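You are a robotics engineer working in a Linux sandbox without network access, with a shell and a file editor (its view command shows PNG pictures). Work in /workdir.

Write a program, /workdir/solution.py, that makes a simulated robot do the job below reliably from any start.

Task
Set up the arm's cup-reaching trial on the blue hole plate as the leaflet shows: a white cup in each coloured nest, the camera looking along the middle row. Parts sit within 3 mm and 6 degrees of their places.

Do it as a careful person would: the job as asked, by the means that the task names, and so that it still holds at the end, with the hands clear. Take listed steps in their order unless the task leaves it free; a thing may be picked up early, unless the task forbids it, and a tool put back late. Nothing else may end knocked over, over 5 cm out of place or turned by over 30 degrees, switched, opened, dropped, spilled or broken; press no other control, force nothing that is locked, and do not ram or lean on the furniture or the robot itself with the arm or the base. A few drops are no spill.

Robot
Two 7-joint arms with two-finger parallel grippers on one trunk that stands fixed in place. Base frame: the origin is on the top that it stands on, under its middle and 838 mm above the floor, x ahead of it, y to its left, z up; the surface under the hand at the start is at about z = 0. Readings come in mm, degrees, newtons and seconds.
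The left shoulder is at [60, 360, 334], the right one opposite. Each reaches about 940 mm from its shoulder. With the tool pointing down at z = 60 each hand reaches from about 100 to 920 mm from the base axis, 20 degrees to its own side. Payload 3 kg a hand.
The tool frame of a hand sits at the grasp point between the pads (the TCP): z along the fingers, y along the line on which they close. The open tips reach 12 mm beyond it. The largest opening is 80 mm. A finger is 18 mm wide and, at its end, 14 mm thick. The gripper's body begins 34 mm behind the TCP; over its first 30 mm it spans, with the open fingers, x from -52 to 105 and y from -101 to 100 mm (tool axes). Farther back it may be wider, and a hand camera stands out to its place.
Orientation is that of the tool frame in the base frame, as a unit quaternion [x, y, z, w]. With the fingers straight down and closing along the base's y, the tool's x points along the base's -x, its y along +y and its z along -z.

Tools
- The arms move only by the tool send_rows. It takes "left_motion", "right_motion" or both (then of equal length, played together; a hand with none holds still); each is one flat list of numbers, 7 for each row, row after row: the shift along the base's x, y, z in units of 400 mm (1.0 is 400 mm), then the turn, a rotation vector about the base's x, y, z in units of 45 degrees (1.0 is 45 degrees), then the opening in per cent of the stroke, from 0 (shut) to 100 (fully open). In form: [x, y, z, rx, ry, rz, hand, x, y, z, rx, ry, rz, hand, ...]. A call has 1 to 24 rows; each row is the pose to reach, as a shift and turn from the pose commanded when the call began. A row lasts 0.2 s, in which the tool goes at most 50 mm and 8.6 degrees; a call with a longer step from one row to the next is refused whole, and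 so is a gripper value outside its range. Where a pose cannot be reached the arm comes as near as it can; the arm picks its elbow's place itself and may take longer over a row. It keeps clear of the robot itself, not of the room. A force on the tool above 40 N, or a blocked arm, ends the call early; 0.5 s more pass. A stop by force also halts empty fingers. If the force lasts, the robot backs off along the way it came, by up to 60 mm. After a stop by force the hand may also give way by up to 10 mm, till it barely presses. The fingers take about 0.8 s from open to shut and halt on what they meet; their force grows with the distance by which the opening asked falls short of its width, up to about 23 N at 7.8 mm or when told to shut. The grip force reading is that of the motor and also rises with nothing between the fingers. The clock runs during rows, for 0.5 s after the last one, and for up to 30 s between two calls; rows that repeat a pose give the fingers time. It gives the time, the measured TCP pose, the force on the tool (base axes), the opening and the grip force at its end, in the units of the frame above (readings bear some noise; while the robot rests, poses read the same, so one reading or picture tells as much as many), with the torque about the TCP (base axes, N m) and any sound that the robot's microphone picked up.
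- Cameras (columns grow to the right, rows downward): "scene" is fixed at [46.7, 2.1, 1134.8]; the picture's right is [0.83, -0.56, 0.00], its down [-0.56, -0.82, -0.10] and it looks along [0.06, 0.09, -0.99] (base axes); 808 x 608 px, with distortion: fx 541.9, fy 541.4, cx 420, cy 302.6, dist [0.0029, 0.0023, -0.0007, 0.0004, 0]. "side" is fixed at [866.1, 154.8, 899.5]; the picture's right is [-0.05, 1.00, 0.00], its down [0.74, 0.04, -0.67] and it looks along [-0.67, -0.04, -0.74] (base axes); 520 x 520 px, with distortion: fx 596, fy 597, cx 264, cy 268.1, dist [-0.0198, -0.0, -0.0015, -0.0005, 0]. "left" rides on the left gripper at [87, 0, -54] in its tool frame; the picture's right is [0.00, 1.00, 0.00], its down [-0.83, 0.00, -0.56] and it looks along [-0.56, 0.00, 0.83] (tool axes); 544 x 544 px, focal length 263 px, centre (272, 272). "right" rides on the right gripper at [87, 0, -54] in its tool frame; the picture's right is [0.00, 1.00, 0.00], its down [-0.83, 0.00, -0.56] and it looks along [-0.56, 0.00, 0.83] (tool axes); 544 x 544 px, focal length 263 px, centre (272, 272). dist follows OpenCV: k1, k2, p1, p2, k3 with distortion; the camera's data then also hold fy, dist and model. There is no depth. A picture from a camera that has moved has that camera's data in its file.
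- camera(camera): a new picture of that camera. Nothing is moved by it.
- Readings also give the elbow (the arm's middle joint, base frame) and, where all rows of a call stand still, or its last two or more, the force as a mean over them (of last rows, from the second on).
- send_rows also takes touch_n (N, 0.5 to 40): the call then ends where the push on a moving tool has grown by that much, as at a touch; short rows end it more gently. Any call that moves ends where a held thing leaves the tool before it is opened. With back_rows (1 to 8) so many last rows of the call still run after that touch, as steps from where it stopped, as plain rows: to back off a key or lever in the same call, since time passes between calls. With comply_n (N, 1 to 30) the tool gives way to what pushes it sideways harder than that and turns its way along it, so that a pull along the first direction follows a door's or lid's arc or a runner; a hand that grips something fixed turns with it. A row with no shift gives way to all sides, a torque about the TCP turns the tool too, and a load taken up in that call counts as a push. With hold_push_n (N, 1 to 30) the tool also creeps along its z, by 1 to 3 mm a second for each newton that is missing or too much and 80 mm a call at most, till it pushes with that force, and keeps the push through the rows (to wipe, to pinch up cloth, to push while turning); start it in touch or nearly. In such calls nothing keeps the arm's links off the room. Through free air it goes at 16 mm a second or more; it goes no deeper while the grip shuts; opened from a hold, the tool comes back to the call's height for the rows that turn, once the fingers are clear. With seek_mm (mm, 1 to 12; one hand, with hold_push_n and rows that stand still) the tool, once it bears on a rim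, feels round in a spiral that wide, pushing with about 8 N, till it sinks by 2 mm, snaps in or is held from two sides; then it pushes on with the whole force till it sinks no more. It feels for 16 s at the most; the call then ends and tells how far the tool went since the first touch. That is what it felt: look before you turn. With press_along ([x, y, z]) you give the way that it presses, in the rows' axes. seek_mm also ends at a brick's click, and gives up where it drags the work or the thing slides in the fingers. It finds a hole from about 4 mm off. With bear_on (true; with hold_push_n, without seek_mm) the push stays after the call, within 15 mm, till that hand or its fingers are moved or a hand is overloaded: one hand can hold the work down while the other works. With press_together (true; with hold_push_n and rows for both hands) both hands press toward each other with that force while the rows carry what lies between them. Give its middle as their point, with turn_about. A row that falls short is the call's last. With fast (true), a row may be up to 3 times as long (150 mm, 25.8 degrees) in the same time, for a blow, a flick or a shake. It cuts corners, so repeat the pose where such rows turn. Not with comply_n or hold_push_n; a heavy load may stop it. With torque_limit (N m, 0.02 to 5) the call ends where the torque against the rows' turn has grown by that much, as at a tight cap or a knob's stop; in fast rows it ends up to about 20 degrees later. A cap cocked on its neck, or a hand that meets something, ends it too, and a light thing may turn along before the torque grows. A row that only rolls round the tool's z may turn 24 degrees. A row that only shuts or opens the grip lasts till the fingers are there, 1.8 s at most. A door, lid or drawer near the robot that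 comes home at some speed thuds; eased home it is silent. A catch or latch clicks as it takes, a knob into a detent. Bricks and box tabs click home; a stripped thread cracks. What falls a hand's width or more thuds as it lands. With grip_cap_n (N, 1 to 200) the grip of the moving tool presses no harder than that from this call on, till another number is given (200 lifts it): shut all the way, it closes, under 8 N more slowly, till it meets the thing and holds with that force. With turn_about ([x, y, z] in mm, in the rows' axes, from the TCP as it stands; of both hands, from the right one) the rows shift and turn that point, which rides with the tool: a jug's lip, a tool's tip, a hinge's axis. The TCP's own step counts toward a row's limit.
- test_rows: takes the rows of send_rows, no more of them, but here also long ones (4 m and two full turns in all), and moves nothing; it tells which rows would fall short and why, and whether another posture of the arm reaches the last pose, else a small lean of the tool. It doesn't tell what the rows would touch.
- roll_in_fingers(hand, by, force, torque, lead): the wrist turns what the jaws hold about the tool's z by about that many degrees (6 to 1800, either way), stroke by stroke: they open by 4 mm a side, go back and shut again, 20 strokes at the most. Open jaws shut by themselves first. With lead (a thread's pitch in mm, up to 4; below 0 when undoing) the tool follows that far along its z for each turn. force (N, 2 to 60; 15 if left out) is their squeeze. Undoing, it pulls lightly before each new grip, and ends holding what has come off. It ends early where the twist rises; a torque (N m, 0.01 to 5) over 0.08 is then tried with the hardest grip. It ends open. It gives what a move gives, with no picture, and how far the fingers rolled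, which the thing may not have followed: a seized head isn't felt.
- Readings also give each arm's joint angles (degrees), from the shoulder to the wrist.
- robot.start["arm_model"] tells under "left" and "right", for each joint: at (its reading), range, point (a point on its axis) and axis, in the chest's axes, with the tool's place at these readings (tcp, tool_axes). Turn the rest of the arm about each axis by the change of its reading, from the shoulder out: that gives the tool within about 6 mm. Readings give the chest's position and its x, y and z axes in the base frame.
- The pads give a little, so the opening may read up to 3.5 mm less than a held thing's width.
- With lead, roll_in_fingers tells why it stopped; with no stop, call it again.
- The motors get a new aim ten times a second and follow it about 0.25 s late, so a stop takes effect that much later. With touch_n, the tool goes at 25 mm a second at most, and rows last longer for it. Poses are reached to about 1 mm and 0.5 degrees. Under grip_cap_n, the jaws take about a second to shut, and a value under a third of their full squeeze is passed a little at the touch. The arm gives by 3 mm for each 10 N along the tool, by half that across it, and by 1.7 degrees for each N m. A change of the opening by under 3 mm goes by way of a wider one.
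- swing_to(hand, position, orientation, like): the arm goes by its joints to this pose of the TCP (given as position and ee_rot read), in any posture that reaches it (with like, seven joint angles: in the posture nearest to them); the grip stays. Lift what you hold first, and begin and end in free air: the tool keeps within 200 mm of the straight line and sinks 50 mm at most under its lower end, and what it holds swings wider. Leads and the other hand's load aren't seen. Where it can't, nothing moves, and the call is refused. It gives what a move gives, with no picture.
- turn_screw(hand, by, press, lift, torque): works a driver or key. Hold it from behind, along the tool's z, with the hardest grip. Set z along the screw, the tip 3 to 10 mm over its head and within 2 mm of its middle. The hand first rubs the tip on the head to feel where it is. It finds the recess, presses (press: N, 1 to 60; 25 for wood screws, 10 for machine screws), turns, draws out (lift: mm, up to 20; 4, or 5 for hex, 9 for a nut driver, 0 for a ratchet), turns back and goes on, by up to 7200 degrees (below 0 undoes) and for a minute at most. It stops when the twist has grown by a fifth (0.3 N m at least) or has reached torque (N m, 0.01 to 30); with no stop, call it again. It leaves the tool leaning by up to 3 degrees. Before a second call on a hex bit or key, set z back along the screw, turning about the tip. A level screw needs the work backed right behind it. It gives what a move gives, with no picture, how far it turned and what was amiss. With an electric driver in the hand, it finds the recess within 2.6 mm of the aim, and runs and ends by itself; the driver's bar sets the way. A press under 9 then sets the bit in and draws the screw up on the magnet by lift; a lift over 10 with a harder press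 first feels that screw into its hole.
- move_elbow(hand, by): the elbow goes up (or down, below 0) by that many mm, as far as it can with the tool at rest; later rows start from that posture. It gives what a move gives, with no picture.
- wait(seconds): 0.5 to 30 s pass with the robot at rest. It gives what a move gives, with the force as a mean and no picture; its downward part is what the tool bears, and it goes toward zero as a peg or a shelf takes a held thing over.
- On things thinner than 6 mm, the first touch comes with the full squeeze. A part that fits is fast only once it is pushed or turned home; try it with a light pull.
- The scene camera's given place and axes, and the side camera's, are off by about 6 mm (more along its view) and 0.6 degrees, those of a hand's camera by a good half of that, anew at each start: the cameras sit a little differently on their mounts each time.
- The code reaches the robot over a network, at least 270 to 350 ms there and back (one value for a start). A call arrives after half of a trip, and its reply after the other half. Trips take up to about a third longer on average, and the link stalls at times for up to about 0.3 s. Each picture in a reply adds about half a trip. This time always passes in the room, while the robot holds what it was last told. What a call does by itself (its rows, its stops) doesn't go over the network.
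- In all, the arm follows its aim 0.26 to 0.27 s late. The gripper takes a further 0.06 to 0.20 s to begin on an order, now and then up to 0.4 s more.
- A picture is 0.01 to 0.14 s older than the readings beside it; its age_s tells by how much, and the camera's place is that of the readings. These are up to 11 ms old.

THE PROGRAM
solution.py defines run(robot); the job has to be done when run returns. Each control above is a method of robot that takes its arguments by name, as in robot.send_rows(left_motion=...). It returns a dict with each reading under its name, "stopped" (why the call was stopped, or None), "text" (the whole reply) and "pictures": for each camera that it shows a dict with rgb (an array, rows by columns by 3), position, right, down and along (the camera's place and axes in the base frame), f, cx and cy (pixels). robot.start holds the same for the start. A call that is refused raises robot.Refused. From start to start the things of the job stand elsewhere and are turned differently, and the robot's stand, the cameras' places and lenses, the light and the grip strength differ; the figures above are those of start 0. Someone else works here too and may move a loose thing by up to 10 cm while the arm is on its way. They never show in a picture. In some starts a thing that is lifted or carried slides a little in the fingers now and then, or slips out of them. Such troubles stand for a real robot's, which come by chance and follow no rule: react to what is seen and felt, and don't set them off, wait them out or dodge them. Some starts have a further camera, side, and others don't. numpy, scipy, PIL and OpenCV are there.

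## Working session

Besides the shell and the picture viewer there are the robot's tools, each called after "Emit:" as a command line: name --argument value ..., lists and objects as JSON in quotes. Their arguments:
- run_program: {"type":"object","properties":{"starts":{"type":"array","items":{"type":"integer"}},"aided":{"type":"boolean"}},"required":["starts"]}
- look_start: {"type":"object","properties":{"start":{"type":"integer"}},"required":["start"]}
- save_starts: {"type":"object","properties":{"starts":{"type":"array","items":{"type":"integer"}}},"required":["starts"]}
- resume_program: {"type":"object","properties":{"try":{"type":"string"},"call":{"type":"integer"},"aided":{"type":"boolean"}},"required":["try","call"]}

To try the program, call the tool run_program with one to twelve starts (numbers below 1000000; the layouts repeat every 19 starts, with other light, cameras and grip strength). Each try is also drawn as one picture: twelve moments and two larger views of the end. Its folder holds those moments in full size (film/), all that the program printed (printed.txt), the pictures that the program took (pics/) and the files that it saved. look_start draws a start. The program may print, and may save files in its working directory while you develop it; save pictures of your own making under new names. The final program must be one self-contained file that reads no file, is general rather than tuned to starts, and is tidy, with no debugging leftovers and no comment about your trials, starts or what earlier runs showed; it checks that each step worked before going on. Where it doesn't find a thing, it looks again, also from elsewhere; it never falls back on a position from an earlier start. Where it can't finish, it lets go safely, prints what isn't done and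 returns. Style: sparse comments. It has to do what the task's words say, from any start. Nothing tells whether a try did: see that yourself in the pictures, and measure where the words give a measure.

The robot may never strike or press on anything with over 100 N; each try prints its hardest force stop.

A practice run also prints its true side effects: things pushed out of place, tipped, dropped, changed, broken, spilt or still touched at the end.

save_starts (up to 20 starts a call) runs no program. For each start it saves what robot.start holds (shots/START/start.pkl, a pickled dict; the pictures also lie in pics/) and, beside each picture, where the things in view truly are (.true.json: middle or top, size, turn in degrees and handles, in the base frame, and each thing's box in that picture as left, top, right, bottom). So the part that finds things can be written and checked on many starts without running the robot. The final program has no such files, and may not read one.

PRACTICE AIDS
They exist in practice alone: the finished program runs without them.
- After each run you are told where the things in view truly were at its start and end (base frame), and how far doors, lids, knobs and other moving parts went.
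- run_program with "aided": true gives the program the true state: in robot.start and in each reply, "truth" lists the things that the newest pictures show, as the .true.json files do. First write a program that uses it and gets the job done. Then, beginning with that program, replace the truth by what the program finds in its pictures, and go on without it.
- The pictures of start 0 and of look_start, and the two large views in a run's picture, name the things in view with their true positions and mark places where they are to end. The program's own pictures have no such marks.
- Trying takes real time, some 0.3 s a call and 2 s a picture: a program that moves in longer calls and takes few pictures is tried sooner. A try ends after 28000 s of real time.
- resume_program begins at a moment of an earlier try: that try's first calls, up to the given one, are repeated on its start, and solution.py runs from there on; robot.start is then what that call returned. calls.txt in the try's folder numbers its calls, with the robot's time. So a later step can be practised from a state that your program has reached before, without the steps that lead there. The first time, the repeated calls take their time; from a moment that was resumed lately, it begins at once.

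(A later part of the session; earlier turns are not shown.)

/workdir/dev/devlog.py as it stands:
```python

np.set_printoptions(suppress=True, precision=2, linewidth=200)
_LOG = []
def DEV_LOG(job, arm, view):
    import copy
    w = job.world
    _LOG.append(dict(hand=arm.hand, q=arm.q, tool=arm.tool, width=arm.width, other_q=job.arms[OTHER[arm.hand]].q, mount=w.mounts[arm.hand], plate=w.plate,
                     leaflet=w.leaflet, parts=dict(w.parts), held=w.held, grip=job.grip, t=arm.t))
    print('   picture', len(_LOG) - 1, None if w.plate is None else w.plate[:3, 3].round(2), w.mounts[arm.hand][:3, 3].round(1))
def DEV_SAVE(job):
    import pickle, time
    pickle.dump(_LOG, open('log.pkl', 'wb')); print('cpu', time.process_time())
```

```bash
cd /workdir; ls; wc -l src/*.py; cat dev/build.sh
```

```text
data
dev
pics
runs
shots
solution.py
src
start0
  212 src/10_geo.py
  174 src/20_arm.py
  146 src/30_parts.py
  146 src/40_vision.py
  150 src/45_fit.py
  202 src/50_world.py
  180 src/60_plan.py
  395 src/70_job.py
 1605 total
#!/bin/bash
# build.sh dev|final
cd /workdir
if [ "$1" = final ]; then cat src/*.py | grep -v '#DEV$' > solution.py; else cat src/*.py dev/devlog.py > solution.py; fi
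python3 -c "import ast;ast.parse(open('/workdir/solution.py').read())" && wc -l solution.py
```

```bash
cd /workdir; cat src/70_job.py
```

```text
# ---------------------------------------------------------------- the job

SURVEY = {'right': [(355, -135, 180), (370, -270, 100), (265, -135, 60), (220, 45, 0)],
          'left': [(355, 90, 180), (400, 270, -150), (355, 440, -120), (265, 270, -90), (260, 150, -10)]}
MOST_MOVES = 45


class Stuck(Exception):
    """The job cannot be finished."""


class Job:
    def __init__(self, robot):
        self.robot, self.world = robot, World()
        self.arms = {hand: Arm(robot, hand) for hand in SIDE}
        self.arm, self.rng = self.arms['right'], np.random.default_rng(0)
        self.grip = self.plan = self.source = None
        self.failures, self.camera_views = [], []
        self.unsure = True

    # ---- getting about

    def obstacles(self, arm):
        other = self.arms[OTHER[arm.hand]]
        return self.world.solids() + arm_solids(other.hand, other.q, 12)

    def rise(self, arm, height):
        """Lifts the tool straight up toward this height, as far as the arm goes freely."""
        path = raised(arm.tool, np.arange(15., height - arm.tool[2, 3] + 15, 15))
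        if len(path):
            free = arm_room(arm.hand, follow(arm.hand, arm.q[None], path)[0], walls(self.world.plate) if self.world.plate is not None else []) > -12
            if free[0]:
                arm.slide(path[free.cumprod().sum() - 1], 25)

    def park(self, arm):
        if np.abs(arm.q - PARKED).max() > .1:
            arm.travel(PARKED, self.obstacles(arm))

    def use(self, hand):
        self.park(self.arms[OTHER[hand]])
        self.arm = self.arms[hand]
        return self.arm

    # ---- looking

    def picture(self, arm):
        other, world = self.arms[OTHER[arm.hand]], self.world
        view = View(self.robot.camera(camera=arm.hand)['pictures'][arm.hand], arm.hand, arm.width, world.mounts[arm.hand],
                    arm_solids(arm.hand, arm.q)[:12] + arm_solids(other.hand, other.q))
        if world.plate is not None:
            world.calibrate([view])
        self.camera_views = self.camera_views[-11:] + [view]
        DEV_LOG(self, arm, view)  #DEV
        return view

    def sweep(self, round_number):
        """Takes pictures from all over the table; each later round takes them from other places."""
        views = []
        for hand in sorted(SIDE, key=lambda hand: hand != self.arm.hand):
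            arm = self.use(hand)
            for x, y, yaw in SURVEY[hand]:
                solids = self.obstacles(arm)
                for doubt in (round_number > 0, 1, 1, 1):
                    shift = doubt * self.rng.uniform(-1, 1, 3) * (60, 60, 50)
                    low = 50 * doubt * (self.world.leaflet is not None)
                    T = pose((x + shift[0], y + shift[1], 302 - low), pointing_down(rad(yaw + shift[2]), rad(-17)))
                    q = arm.best_posture(T, solids) if ball_room(solids, T, hand_balls(80)) > 15 else None
                    if q is not None:
                        break
                try:
                    if q is not None:
                        arm.travel(q, solids)
                        views.append(self.picture(arm))
                except Trouble as trouble:
                    print(trouble)
        return views

    def survey(self):
        """Finds the plate, the leaflet's stand and every part."""
        world, world.views = self.world, []
        if self.arm.opening < 70:
            self.arm.set_fingers(80)
        for round_number in range(4):
            world.views = world.views[-9:] + self.sweep(round_number)
            world.find_furniture()
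            if world.plate is not None and world.leaflet is not None:
                world.search(DOUBTFUL)
                if not world.missing():
                    self.unsure = False
                    return
        raise Stuck('I cannot find ' + ('the plate' if world.plate is None else ', '.join(world.missing()) or 'the leaflet'))

    def check(self, name, arm):
        """Takes a close picture, to place this part exactly and to see that those around it are still there."""
        view, world, gone = self.picture(arm), self.world, []
        for other in [other for other in world.parts if not world.covered(other)]:
            T, score = world.track(other, view, other == name)
            if score is not None: print('   track', other, round(score, 2), gap(world.parts[other], T)[0].round(1), '<--' * (other == name))  #DEV
            if score is not None and score < (DOUBTFUL if other == name else GONE):
                gone.append(other)
            elif other == name:
                world.parts[name] = T
        if gone:
            self.camera_views = [view]
            for other in gone:
                world.lose(other)
            raise Trouble(f'not where expected: {", ".join(gone)}')
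        if name == 'camera':
            world.parts[name], area = fit_lens(world.parts[name], self.camera_views, world.hiding(name), 25)
            print('   lens', area, np.degrees(np.arctan2(world.parts[name][1, 0], world.parts[name][0, 0])))  #DEV

    def check_lens(self):
        """Looks at the trial camera from in front of its lens."""
        arm, T = self.arm, self.world.parts['camera']
        front = np.arctan2(T[1, 1], T[0, 1])
        yaws, pitches, backs = np.array(list(itertools.product(rad(np.arange(-60, 61, 15)), rad([0, 15, 30]), (60, 90)))).T
        tools = pose(spot(T, (0, 0, 55)), pointing_down(front + yaws, pitches)) @ pose(np.outer(-backs, UP))
        solids = self.world.solids()
        costs = hand_costs(tools, arm.opening, solids) + yaws ** 2 - 2 * pitches
        for hand in (arm.hand, OTHER[arm.hand]):
            _, k, _ = best_station(hand, tools, costs, solids, self.arms[hand].q, backed)
            if k is not None:
                arm = self.use(hand)
                arm.travel(arm.best_posture(tools[k], self.obstacles(arm)), self.obstacles(arm))
                self.camera_views = []
                self.world.parts['camera'] = fit_lens(T, [self.picture(arm)], self.world.hiding('camera'))[0]
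                print('   lens check', np.degrees(gap(self.world.plate, self.world.parts['camera'])[1]))  #DEV
                return

    # ---- taking and setting down

    def holding(self):
        return self.world.held is not None and abs(self.arm.width - self.plan.width + 1) < 5

    def take(self, name, plan):
        world, arm, self.plan = self.world, self.use(plan.hand), plan
        self.failures.append((plan.hand, world.parts[name] @ plan.hold))
        arm.travel(plan.entry, self.obstacles(arm))
        arm.set_fingers(plan.opening)
        expected = world.parts[name]
        self.check(name, arm)
        T = world.parts[name]
        tool = aligned(expected, T[:3, 2], np.zeros(3))
        tool = pose(T[:3, 3], tool[:3, :3]) @ plan.hold
        if name == 'camera' and ball_room(LENS.solids(T @ LENS_MOUNT), tool, hand_balls(plan.width)) < 1:
            raise Trouble('the lens is in the way of the fingers')
        self.unsure = True
        arm.slide(tool, touch_n=4)
        if np.linalg.norm(gap(arm.tool, tool)[0]) > 5:
            arm.slide(backed(tool, STANDOFF))
            raise Trouble(f'the hand met something on its way to the {name}')
        arm.settle(tool, 1.3)
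        arm.set_fingers(0, grip_cap_n=14 if SHAPES[name] is CUP else 200)
        world.held, self.source = name, world.parts.pop(name)
        self.grip = squared(np.linalg.inv(arm.tool) @ T, name == 'camera')
        if not self.holding():
            arm.set_fingers(plan.opening)
            arm.slide(backed(tool, STANDOFF))
            raise Trouble(f'the fingers did not close on the {name} as they should')
        balls = part_balls(name)
        arm.load = np.c_[carry(self.grip, balls[:, :3]), balls[:, 3] + 1]
        if not arm.slide(raised(tool, LIFT), 10) or not self.holding():
            raise Trouble(f'the {name} did not come up')
        self.failures.pop()

    def hover(self, targets):
        """Carries the held part over the best of the targets, and returns that one."""
        arm, world = self.arm, self.world
        tools = targets @ np.linalg.inv(self.grip)
        costs = hand_costs(tools, self.plan.opening - 2, world.solids())
        costs += [sum(2 * np.exp(-3 * np.sum(gap(tool, other)[1] ** 2)) for _, other in self.failures) for tool in tools]
        _, k, q = best_station(arm.hand, tools, costs, world.solids(), arm.q, raised)
        if k is None:
            return None
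        arm.travel(q, self.obstacles(arm))
        if not self.holding():
            raise Trouble(f'the {world.held} slipped out')
        grip, score = fit_in_hand(world.held, arm.tool, self.grip, self.picture(arm), world.hiding())
        print('   in hand', round(score, 2), gap(self.grip, grip)[0].round(1), np.degrees(gap(self.grip, grip)[1]).round(1))  #DEV
        if score > DOUBTFUL:
            self.grip = grip
        return targets[k]

    def lower(self, target):
        """Sets the held part down at the target, and tells how far short of it the part stays."""
        arm, name = self.arm, self.world.held
        tool = target @ np.linalg.inv(self.grip)
        socket = SHAPES[name].peg * (tilt(target) < .1)
        over = raised(tool, (socket or 9 * (target[2, 3] > 30)) + 4)
        if arm.slide(over, touch_n=4):
            arm.settle(over, .8)
        if not self.holding():
            raise Trouble(f'the {name} slipped out')
        arm.stay(8, hold_push_n=8 if socket else 4, press_along=[0, 0, -1])
        if socket and arm.tool[2, 3] - tool[2, 3] > 3:
            arm.stay(4, hold_push_n=12, seek_mm=4, press_along=[0, 0, -1])
        arm.aim = arm.tool
        print('   lowered', gap(tool, arm.tool)[0].round(1))  #DEV
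        return gap(tool, arm.tool)[0]

    def release(self):
        arm, world = self.arm, self.world
        name, T = world.held, arm.tool @ self.grip
        arm.set_fingers(self.plan.opening, grip_cap_n=200)
        world.held, arm.load, world.parts[name] = None, NO_LOAD, T
        self.camera_views = [] if name == 'camera' else self.camera_views
        if not arm.slide(backed(arm.tool, STANDOFF), 14):
            raise Trouble(f'the hand met something as it left the {name}')
        return name

    def put(self, targets):
        """Puts the held part at one of the targets. False if it is still in the hand."""
        for _ in range(3):
            target = self.hover(targets)
            if target is None:
                return False
            miss = self.lower(target)
            if not self.holding():
                raise Trouble(f'the {self.world.held} slipped out')
            if miss[2] < 3.5:
                name = self.release()
                self.world.parts[name] = target
                self.check(name, self.arm)
                self.unsure = False
                return True
            self.failures.append((self.arm.hand, self.arm.tool))
            self.arm.slide(raised(self.arm.tool, 40), 10)
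        return False

    def put_anywhere(self):
        world, name = self.world, self.world.held
        for targets in [standing_places(name, world), self.source[None]] + lying_places(name, world, self.source, True):
            if len(targets) and self.put(targets):
                return
        raise Stuck(f'I find no place for the {name}')

    # ---- deciding

    def plan_for(self, name, targets, T=None, without=()):
        T = self.world.parts[name] if T is None else T
        if not len(targets):
            return NO_PLAN
        return plan_move(name, T, targets, self.world.solids(name, *without), {hand: arm.q for hand, arm in self.arms.items()}, self.failures)

    def way_aside(self, name):
        world = self.world
        for targets in [standing_places(name, world)] + lying_places(name, world, world.parts[name], True)[:8]:
            plan = self.plan_for(name, targets)
            if plan.hand:
                return name, plan, targets

    def way_home(self, name, step):
        """The next move that brings the part nearer to its place: straight there, or to where it is better to grasp."""
        world, seat = self.world, self.world.seat(step)
        goals = [seat[None], seat @ SPINS] if name == 'camera' else [seat @ SPINS]

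        def straight(T):
            best = NO_PLAN, None
            for k, goal in enumerate(goals):
                if best[0].cost > 5:
                    plan = self.plan_for(name, goal, T)
                    best = min(best, (plan._replace(cost=plan.cost + 1.5 * k), goal), key=lambda way: way[0].cost)
            return best

        T = world.parts[name]
        best = straight(T)
        bar = best[0].cost - 2
        for targets in lying_places(name, world, T, False) if tilt(T) > rad(45) else []:
            if bar < 7.5:
                break
            onward = straight(targets[0])[0].cost
            plan = self.plan_for(name, targets) if onward < bar else NO_PLAN
            if plan.hand:
                best, bar = (plan, targets), onward - .5
        return (name, *best) if best[0].hand else None

    def neighbours(self, name, points, reach):
        world = self.world
        apart = {other: min(np.hypot(*(spot(world.parts[other], SHAPES[other].middle) - point)[:2]) for point in points)
                 for other in world.unplaced() if other != name}
        return sorted((other for other in apart if apart[other] < reach), key=apart.get)

    def in_the_way(self, name, step):
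        """A loose part that blocks this step's place, or that the step would shut in."""
        world, seat = self.world, self.world.seat(step)
        for other in self.neighbours(name, [seat[:3, 3]], 110):
            T, solids = world.parts[other], world.solids(name, other)
            if ball_room(part_solids(other, T), raised(seat, np.arange(0, 100, 8)), part_balls(name)).min() < 2.5:
                return other
            if not can_lift(other, T, solids + part_solids(name, seat)) and can_lift(other, T, solids):
                return other

    def part_for(self, step):
        names = [name for name in self.world.unplaced() if name.startswith(STEPS[step][0])]
        if not names:
            raise Stuck(f'the {STEPS[step][0]} is out of place under another part')
        return min(names, key=lambda name: np.linalg.norm(gap(self.world.parts[name], self.world.seat(step))[0]))

    def next_move(self, steps):
        step = steps[0]
        name = self.part_for(step)
        other = self.in_the_way(name, step)
        for twin in steps[1:]:
            if other and name.endswith('nest') and other == STEPS[twin][0] and other.endswith('nest'):
                step, name = twin, other
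                other = self.in_the_way(name, step)
        move = other and self.way_aside(other) or self.way_home(name, step)
        if move:
            return move
        near = self.neighbours(name, [self.world.parts[name][:3, 3], self.world.seat(step)[:3, 3]], 170)
        near.sort(key=lambda other: self.plan_for(name, self.world.seat(step) @ SPINS, without=[other]).cost)
        for other in near[:1] + [name] + near[1:]:
            move = self.way_aside(other)
            if move:
                return move
        raise Stuck(f'I find no way to grasp the {name}')

    def steps_left(self):
        return [step for step in range(len(STEPS)) if self.world.plate is None or not self.world.occupant(step)]

    def recover(self):
        """After trouble: keeps what is still held, and draws the hand up out of the parts."""
        arm, world = self.arm, self.world
        if world.held and not self.holding():
            world.held, arm.load, self.unsure = None, NO_LOAD, True
            arm.set_fingers(self.plan.opening, grip_cap_n=200)
        self.unsure |= bool(world.missing())
        self.rise(arm, 200 + 60 * bool(world.held))

    def build(self):
        for arm in self.arms.values():
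            self.rise(arm, 330)
            if arm.tool[0, 3] > 520:
                arm.slide(pose((500, arm.tool[1, 3], 350), arm.tool[:3, :3]))
        inspected, targets = False, ()
        for _ in range(MOST_MOVES):
            try:
                if not self.world.held:
                    if self.unsure or not (self.steps_left() or inspected):
                        self.survey()
                        inspected = True
                    if not self.steps_left():
                        return
                    name, plan, targets = self.next_move(self.steps_left())
                    print('MOVE', name, plan.hand, round(plan.cost, 1), 'to', targets[0, :3, 3].round(), len(targets), 'hold', plan.hold[:3, 3].round(), np.degrees(np.arccos(np.clip(-plan.hold[2, 2], -1, 1))).round(), 'open', plan.opening)  #DEV
                    inspected = False
                    self.take(name, plan)
                name = self.world.held
                if not self.put(targets):
                    self.put_anywhere()
                if name == 'camera' and tilt(self.world.parts[name]) < .1:
                    self.check_lens()
            except Trouble as trouble:
                print(trouble)
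                self.recover()
        raise Stuck('too many moves went wrong')

    def let_go(self):
        """Sets down whatever is still held, and takes both hands out of the way."""
        for action in (self.put_anywhere, self.set_down_here):
            with contextlib.suppress(Trouble, Stuck):
                if self.holding():
                    action()
        for arm in sorted(self.arms.values(), key=lambda arm: arm is not self.arm):
            with contextlib.suppress(Trouble):
                self.rise(arm, 220)
                self.park(arm)

    def set_down_here(self):
        self.arm.slide(raised(self.arm.tool, -self.arm.tool[2, 3]), touch_n=3)
        self.release()


def squared(grip, keep_heading):
    """A part's pose in the tool's frame, once the pads have centred it between them."""
    pivot = np.array([0, 0, -grip[:3, 3] @ grip[:3, 2]])
    grip = aligned(grip, grip[:3, 2] * (1, 0, 1), pivot)
    grip[1, 3] = 0
    return grip if keep_heading else grip @ spin(2, -np.arctan2(grip[1, 0], grip[1, 1]))


def run(robot):
    job = Job(robot)
    try:
        job.build()
    except (Stuck, Trouble) as reason:
        print(f'Giving up: {reason}.')
        print('Not done:', ', '.join(STEPS[step][0] for step in job.steps_left()) or 'the last check')
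    else:
        print('The trial is set up.')
    finally:
        job.let_go()
        DEV_SAVE(job)  #DEV
```

```bash
cd /workdir; cat src/10_geo.py src/20_arm.py
```

```text
"""Builds the cup-reaching trial on the hole plate, step by step as the leaflet shows. Units: mm, radians."""
import collections
import contextlib
import functools
import heapq
import itertools

import cv2
import numpy as np
from scipy.optimize import least_squares
from scipy.spatial.transform import Rotation as Rot

rad = np.radians
UP = np.array([0., 0., 1.])


def unit(v):
    return v / (np.linalg.norm(v, axis=-1, keepdims=True) + 1e-12)


def turn(axis, angle):
    angle = np.asarray(angle, float)
    R = np.zeros(angle.shape + (3, 3))
    i, j = (axis + 1) % 3, (axis + 2) % 3
    R[..., axis, axis] = 1
    R[..., i, i] = R[..., j, j] = np.cos(angle)
    R[..., j, i] = np.sin(angle)
    R[..., i, j] = -np.sin(angle)
    return R


def pose(p=(0, 0, 0), R=np.eye(3)):
    p = np.asarray(p, float)
    T = np.zeros(np.broadcast_shapes(p.shape[:-1], R.shape[:-2]) + (4, 4))
    T[..., :3, :3], T[..., :3, 3], T[..., 3, 3] = R, p, 1
    return T


def spin(axis, angle):
    return pose(R=turn(axis, angle))


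def carry(T, points):
    return points @ np.swapaxes(T[..., :3, :3], -1, -2) + T[..., None, :3, 3]


def spot(T, point):
    return T[..., :3, :3] @ np.asarray(point, float) + T[..., :3, 3]


def raised(T, height):
    return pose(np.multiply.outer(height, UP)) @ T


def backed(T, distance):
    return T @ pose(np.multiply.outer(distance, -UP))


def gap(A, B):
    return B[:3, 3] - A[:3, 3], Rot.from_matrix(B[:3, :3] @ A[:3, :3].T).as_rotvec()


def blend(A, B, shares):
    shift, twist = gap(A, B)
    return pose(A[:3, 3] + np.outer(shares, shift), Rot.from_rotvec(np.outer(shares, twist)).as_matrix() @ A[:3, :3])


def tilt(T):
    return np.arccos(np.clip(T[..., 2, 2], -1, 1))


def pointing_down(yaw, pitch=0.):
    return turn(2, yaw) @ turn(1, np.pi - np.asarray(pitch))


def box(low, high, T=np.eye(4)):
    return T @ pose(np.add(low, high) / 2), np.subtract(high, low) / 2


def rod(radius, z0, z1, T=np.eye(4)):
    return T @ pose((0, 0, (z0 + z1) / 2)), np.array([radius, (z1 - z0) / 2])


def ball(radius, centre):
    return pose(centre), np.array([radius])


def distance(solids, points, within=100.):
    """Signed distance from each point to the nearest box, rod or ball, exact up to `within`."""
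    flat = np.ascontiguousarray(points.reshape(-1, 3).T, np.float32)
    best = np.full(flat.shape[1], within, np.float32)
    low, high = flat.min(1), flat.max(1)
    for T, half in solids:
        if np.linalg.norm(np.clip(T[:3, 3], low, high) - T[:3, 3]) > np.linalg.norm(half) + within:
            continue
        local = np.abs(T[:3, :3].T.astype(np.float32) @ (flat - T[:3, 3:].astype(np.float32)))
        if len(half) < 3:
            round_axes = 4 - len(half)
            local = np.vstack([np.sqrt((local[:round_axes] ** 2).sum(0)), local[round_axes:]])
        local -= half[:, None].astype(np.float32)
        np.minimum(best, np.sqrt((np.maximum(local, 0) ** 2).sum(0)) + np.minimum(local.max(0), 0), out=best)
    return best.reshape(points.shape[:-1])


# ---------------------------------------------------------------- the robot's build

SIDE = {'left': 1, 'right': -1}
OTHER = {'left': 'right', 'right': 'left'}
PARKED = rad([-22, -33, 0, 118, 0, 95, -22])
LOW = rad([-164, -99, -164, 6, -164, -33, -209])
HIGH = rad([164, 99, 164, 174, 164, 179, 119])
LINKS = np.array([(0, 0, 0), (0, 0, 316), (82.5, 0, 0), (-82.5, 0, 384), (0, 0, 0), (-88, 0, 0), (0, 0, 207)])
LINK_BALLS = {
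    1: [(0, -68, 0, 62), (0, 0, 0, 62), (0, 68, 0, 62), (0, 35, 70, 62), (0, 0, 130, 60)],
    2: [(0, 0, -130, 60), (25, 20, -70, 60), (82.5, 55, 0, 58), (82.5, 0, 0, 58), (82.5, -55, 0, 58)],
    3: [(-45, -30, 45, 60), (-82.5, 0, 105, 60)],
    4: [(0, 0, -225, 58), (0, 35, -185, 48), (0, 72, -135, 36), (0, 82, -90, 36), (0, 78, -45, 44), (0, 72, 0, 56)],
    5: [(0, 10, 0, 52), (-45, 5, 0, 48), (-88, 0, -55, 48), (-88, 0, -10, 48), (-88, 0, 30, 46)],
}
ARM_RADII = np.concatenate([np.array(balls, float)[:, 3] for balls in LINK_BALLS.values()])
UPPER_ARM, FREE_ARM, FOREARM, WRIST = slice(0, 7), slice(5, None), slice(12, None), slice(16, None)
PALM = np.array(
    [(x, y, -46, 12) for x in (-9, 9) for y in np.linspace(-88, 88, 13)]
    + [(0, y, -78, 27) for y in np.linspace(-76, 76, 7)]
    + [(-41, y, z, 13) for y in (-6, 6) for z in (-56, -76)]
    + [(95, 0, -68, 23), (70, 0, -80, 10), (50, 0, -88, 10), (0, 0, -112, 40), (0, 0, -142, 46)]
    + [(0, y, -128, 30) for y in (-66, 66)])
FINGER = np.array([(x, y, z, 3) for x in (-6, 0, 6) for y in (3, 11.5) for z in (-4, 2.5, 9)]
                  + [(x, y, z, r) for x in (-4, 4) for y, z, r in ((15, -13, 6), (19, -21, 7), (21, -29, 7))])
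FINGER_OUTLINES = [np.array([(x, y, z) for x in (-10, 10) for y, z in corners], float) for corners in (
    [(-1, 13), (15, 13), (19, -9), (-1, -9)], [(3, -8), (19, -8), (30, -28), (30, -40), (6, -40)])]
PALM_OUTLINE = np.array([(20, y, z) for y in (-110, 110) for z in (-30, -60)], float)
HAND_CAMERA = pose((87, 0, -54), np.array([[0, -.827, -.562], [1, 0, 0], [0, -.562, .827]]))
TRUNK = [rod(56, 0, 48), box((-105, -29, 45), (82, 29, 96)), rod(26, 0, 900, pose((-10, 0, 90), turn(1, -.19)))]


def hand_balls(width):
    finger = FINGER + (0, width / 2, 0, 0)
    return np.vstack([finger, finger * (1, -1, 1, 1), PALM])


def shoulder(hand):
    return np.array([60., 360 * SIDE[hand], 334])


def pedestal(hand):
    foot = pose(shoulder(hand) * (1, 1, 0))
    return [rod(62, 0, 300, foot), rod(76, 0, 60, foot), box((-155, -82, 0), (0, 82, 80), foot)]


def frames(hand, q):
    """The frame after each joint, and the tool's."""
    p, R, out = np.zeros(q.shape[:-1] + (3,)) + shoulder(hand), np.eye(3), []
    for k in range(7):
        R = R @ (turn(1, q[..., k]) if k % 2 else turn(2, -SIDE[hand] * q[..., k]))
        out.append(pose(p, R))
        p = p + R @ LINKS[k]
    return out + [pose(p, R)]


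def arm_centres(links):
    return np.concatenate([carry(links[k], np.array(balls)[:, :3]) for k, balls in LINK_BALLS.items()], -2)


def limit_room(q):
    return np.minimum(q - LOW, HIGH - q).min(-1)


def postures(hand, T):
    """Joint angles that give this tool pose, sampled along the last joint."""
    s = -SIDE[hand]
    q7 = np.linspace(LOW[6], HIGH[6], 132)
    F = T[:3, :3] @ turn(2, -s * q7)
    d = T[:3, 3] - 207 * F[..., 2] + 88 * F[..., 0] - shoulder(hand)
    e = np.einsum('nij,ni->nj', F, d)
    u, v = np.hypot(82.5, 316), np.hypot(82.5, 384)
    with np.errstate(invalid='ignore'):
        q4 = np.arccos(((d * d).sum(-1) - u * u - v * v) / (2 * u * v)) + np.arcsin(82.5 / u) + np.arcsin(82.5 / v)
        a = 82.5 * np.cos(q4) - 316 * np.sin(q4) - 82.5
        b = 82.5 * np.sin(q4) + 316 * np.cos(q4) + 384
        first = np.arcsin(-e[:, 1] / a)
    out = []
    for q5 in (first, np.pi - first):
        q6 = np.arctan2(a * np.cos(q5), b) - np.arctan2(e[:, 0], e[:, 2])
        M = F @ turn(1, -q6) @ turn(2, -q5) @ turn(1, -q4)
        for flip in (1, -1):
            q1 = np.arctan2(flip * M[:, 1, 2], flip * M[:, 0, 2])
            q2 = flip * np.arccos(np.clip(M[:, 2, 2], -1, 1))
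            q3 = np.arctan2(flip * M[:, 2, 1], -flip * M[:, 2, 0])
            out.append(np.stack([s * q1, q2, s * q3, q4, s * q5, q6, q7], -1))
    middle = (LOW + HIGH) / 2
    q = (np.vstack(out) - middle + np.pi) % (2 * np.pi) - np.pi + middle
    return q[limit_room(q) > rad(2)]


def follow(hand, q, path):
    """The postures that the controller goes through along a path of tool poses, from each posture in q."""
    out = []
    for T in path:
        for _ in range(2):
            links = frames(hand, q)
            tool = links[7]
            axes = np.stack([links[k][:, :3, 1] if k % 2 else -SIDE[hand] * links[k][:, :3, 2] for k in range(7)], 1)
            levers = tool[:, None, :3, 3] - np.stack([link[:, :3, 3] for link in links[:7]], 1)
            J = np.concatenate([np.cross(axes, levers), 300 * axes], 2)
            twist = np.cross(tool[:, :3, :3], T[:3, :3], axisa=1, axisb=0).sum(1) / 2
            error = np.concatenate([T[:3, 3] - tool[:, :3, 3], 300 * twist], 1)
            q = q + (J @ np.linalg.solve(np.swapaxes(J, 1, 2) @ J + 4 * np.eye(6), error[..., None]))[..., 0]
        out.append(np.where(np.linalg.norm(error, axis=1, keepdims=True) < 4, q, LOW - 1))
    return np.stack(out, 1)




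# ---------------------------------------------------------------- moving an arm

TRANSIT_MARGIN = 18.
NO_LOAD = np.zeros((0, 4))


class Trouble(Exception):
    """A move did not go as planned; the caller looks again and tries anew."""


def nearest(centres, radii, others, other_radii):
    apart = np.linalg.norm(centres[..., :, None, :] - others[..., None, :, :], axis=-1)
    return (apart - radii[:, None] - other_radii).min((-1, -2))


def ball_room(solids, tools, balls, within=100.):
    return (distance(solids, carry(tools, balls[:, :3]), within) - balls[:, 3]).min(-1)


def arm_room(hand, q, solids):
    """Above zero where the arm keeps its margins to the room, to the robot's body and to its joints' ends."""
    links = frames(hand, q)
    centres, palm = arm_centres(links), carry(links[7], PALM[:, :3])
    return np.min([
        (distance(solids, centres[..., FREE_ARM, :]) - ARM_RADII[FREE_ARM]).min(-1) - 10,
        (distance(pedestal(hand), centres[..., FOREARM, :]) - ARM_RADII[FOREARM]).min(-1) - 35,
        ball_room(pedestal(hand), links[7], PALM) - 45,
        ball_room(TRUNK, links[7], PALM) - 10,
        nearest(palm, PALM[:, 3], centres[..., UPPER_ARM, :], ARM_RADII[UPPER_ARM]) - 50,
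        nearest(centres[..., WRIST, :], ARM_RADII[WRIST], centres[..., UPPER_ARM, :], ARM_RADII[UPPER_ARM]) - 22,
        10 * (np.degrees(limit_room(q)) - 2)], 0)


def arm_solids(hand, q, margin=0.):
    links = frames(hand, q)
    solids = ([ball(r, c) for r, c in zip(ARM_RADII, arm_centres(links))] + pedestal(hand)
              + [box((-52, -101, -160), (30, 101, -34), links[7]), box((30, -20, -100), (115, 20, -45), links[7]),
                 box((-10, -65, -34), (10, 65, 12), links[7])])
    return [(T, half + margin) for T, half in solids]


def awkwardness(q):
    cramped = np.clip(1 - np.minimum(q - LOW, HIGH - q) / rad([25, 15, 25, 8, 25, 15, 25]), 0, None)
    return 6 * (cramped ** 2).sum(-1) + .4 * (q[..., [2, 4]] ** 2).sum(-1)


def swing_time(a, b):
    return np.abs(a - b).max(-1) / rad(45) + .2 * np.abs(a - b).sum(-1)


def joint_line(a, b):
    return np.linspace(a, b, 6 + int(np.abs(a - b).sum() / rad(4)))


class Arm:
    def __init__(self, robot, hand):
        self.robot, self.hand = robot, hand
        self.read(robot.start)
        self.aim, self.opening = self.tool, self.width
        self.load = NO_LOAD
        self.rng = np.random.default_rng(0)

    def read(self, reply):
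        hand = self.hand
        self.tool = pose(reply[hand + '_position'], Rot.from_quat(reply[hand + '_ee_rot']).as_matrix())
        self.q, self.width = rad(reply[hand + '_joint angles']), reply[hand + '_width']
        self.t, self.F = reply['time'], reply.get(hand + '_contact_force')  #DEV
        return reply.get('stopped')

    def call(self, control, aim, **arguments):
        try:
            stopped = self.read(control(**arguments))
        except self.robot.Refused as refusal:
            raise Trouble(f'the {self.hand} arm refused a move: {refusal}')
        arrived = not stopped and np.linalg.norm(gap(self.tool, aim)[0]) < 7
        self.aim = aim if arrived else self.tool
        print(f"  {self.t:.0f}s {self.hand} {control.__name__} {[k for k in arguments if 'motion' not in k and k not in ('hand', 'position', 'orientation', 'like')]} at {self.tool[:3, 3].round(1)} off {gap(aim, self.tool)[0].round(1)} {np.degrees(np.linalg.norm(gap(aim, self.tool)[1])):.1f} w {self.width} F {self.F} {stopped and stopped[:60] or ''}")  #DEV
        return arrived

    def send(self, T, shares, **options):
        shift, twist = gap(self.aim, T)
        rows = np.c_[np.outer(shares, shift / 400), np.outer(shares, twist / rad(45)),
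                     np.full(len(shares), np.clip(self.opening / .8, 0, 100))]
        return self.call(self.robot.send_rows, T, **{self.hand + '_motion': rows.ravel().tolist()}, **options)

    def slide(self, T, step=22., **options):
        """Moves the tool straight to T and tells whether it got there."""
        shift, twist = gap(self.aim, T)
        count = int(np.clip(np.ceil(max(np.linalg.norm(shift) / step, np.linalg.norm(twist) / rad(5))), 1, 24))
        share = np.arange(1, count + 1) / count
        return self.send(T, share if 'touch_n' in options else share ** 2 * (3 - 2 * share), **options)

    def settle(self, T, within):
        """Takes out what is left of the aiming error, in small steps."""
        for _ in range(3):
            shift = gap(self.tool, T)[0]
            if np.linalg.norm(shift) < within or not self.send(pose(shift) @ self.aim, [1], touch_n=4):
                break

    def stay(self, rows, **options):
        return self.send(self.aim, np.ones(rows), **options)

    def set_fingers(self, opening, **options):
        self.opening = opening
        self.stay(1, **options)

    def swing(self, goal):
        """Goes along the joint line, in pieces that keep near the straight way."""
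        start = self.q
        line = joint_line(start, goal)
        tools = frames(self.hand, line)[7]
        way = tools[:, :3, 3]
        astray = np.linalg.norm(way - np.linspace(way[0], way[-1], len(way)), axis=1).max()
        if astray > 150 or way[:, 2].min() < min(way[0, 2], way[-1, 2]) - 30:
            self.swing((start + goal) / 2)
            return self.swing(goal)
        T = tools[-1]
        if not self.call(self.robot.swing_to, T, hand=self.hand, position=T[:3, 3].tolist(),
                         orientation=Rot.from_matrix(T[:3, :3]).as_quat().tolist(), like=np.degrees(goal).tolist()):
            raise Trouble(f'the {self.hand} arm was stopped on its way')
        if np.abs(self.q - goal).max() > rad(25):
            raise Trouble(f'the {self.hand} arm took another posture')

    def via_postures(self, goal):
        ends = [self.q, goal]
        vias = [follow(self.hand, q[None], raised(frames(self.hand, q)[7], np.arange(25., 301, 25)))[0, [0, 1, 3, 6, 11]]
                for q in ends]
        mixes = self.rng.uniform(-.1, 1.1, (70, 1)) + self.rng.normal(0, .2, (70, 7))
        high = [np.vstack([q, via])[limit_room(np.vstack([q, via])) > 0][-1] for q, via in zip(ends, vias)]
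        spread = high[0] + mixes * (high[1] - high[0]) + self.rng.normal(0, .2, (70, 7))
        return np.vstack(vias + [(vias[0] + vias[1]) / 2, spread])

    def route(self, goal, solids):
        """The quickest chain of clear joint lines to the goal posture, or None."""
        balls = np.vstack([hand_balls(max(self.width, self.opening)), self.load])
        vias = self.via_postures(goal)
        nodes = np.vstack([self.q, goal, vias[arm_room(self.hand, vias, solids) > 0]])
        tools = frames(self.hand, nodes)[7]
        rooms, bends = ball_room(solids, tools, balls), np.minimum(arm_room(self.hand, nodes, solids), 0)

        def clear(i, j):
            line = joint_line(nodes[i], nodes[j])
            way = frames(self.hand, line)[7]
            need = [rooms[k] - 1 + .1 * np.linalg.norm(way[:, :3, 3] - tools[k, :3, 3], axis=1) for k in (0, 1)]
            return ((ball_room(solids, way, balls) > np.minimum(np.minimum(*need), TRANSIT_MARGIN)).all()
                    and arm_room(self.hand, line, solids).min() > min(bends[i], bends[j]) - 3)

        reached, queue = {}, [(0., 0., 0, 0)]
        while queue and 1 not in reached:
            _, cost, i, parent = heapq.heappop(queue)
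            if i in reached or (i and not clear(parent, i)):
                continue
            reached[i] = reached.get(parent, []) + [nodes[i]]
            for j in range(1, len(nodes)):
                if j not in reached and (j == 1 or rooms[j] > min(rooms[:2].min(), TRANSIT_MARGIN)):
                    total = cost + 1.5 + swing_time(nodes[i], nodes[j]) + np.linalg.norm(gap(tools[i], tools[j])[0]) / 200
                    heapq.heappush(queue, (total + swing_time(nodes[j], goal), total, j, i))
        return reached[1][1:] if 1 in reached else None

    def travel(self, goal, solids):
        for _ in range(3):
            chain = self.route(goal, solids)
            if chain:
                for q in chain:
                    self.swing(q)
                return
        raise Trouble(f'no clear way for the {self.hand} arm')

    def best_posture(self, T, solids):
        Q = postures(self.hand, T)
        Q = Q[arm_room(self.hand, Q, solids) > 0] if len(Q) else Q
        return Q[np.argmin(awkwardness(Q) + swing_time(Q, self.q))] if len(Q) else None
```

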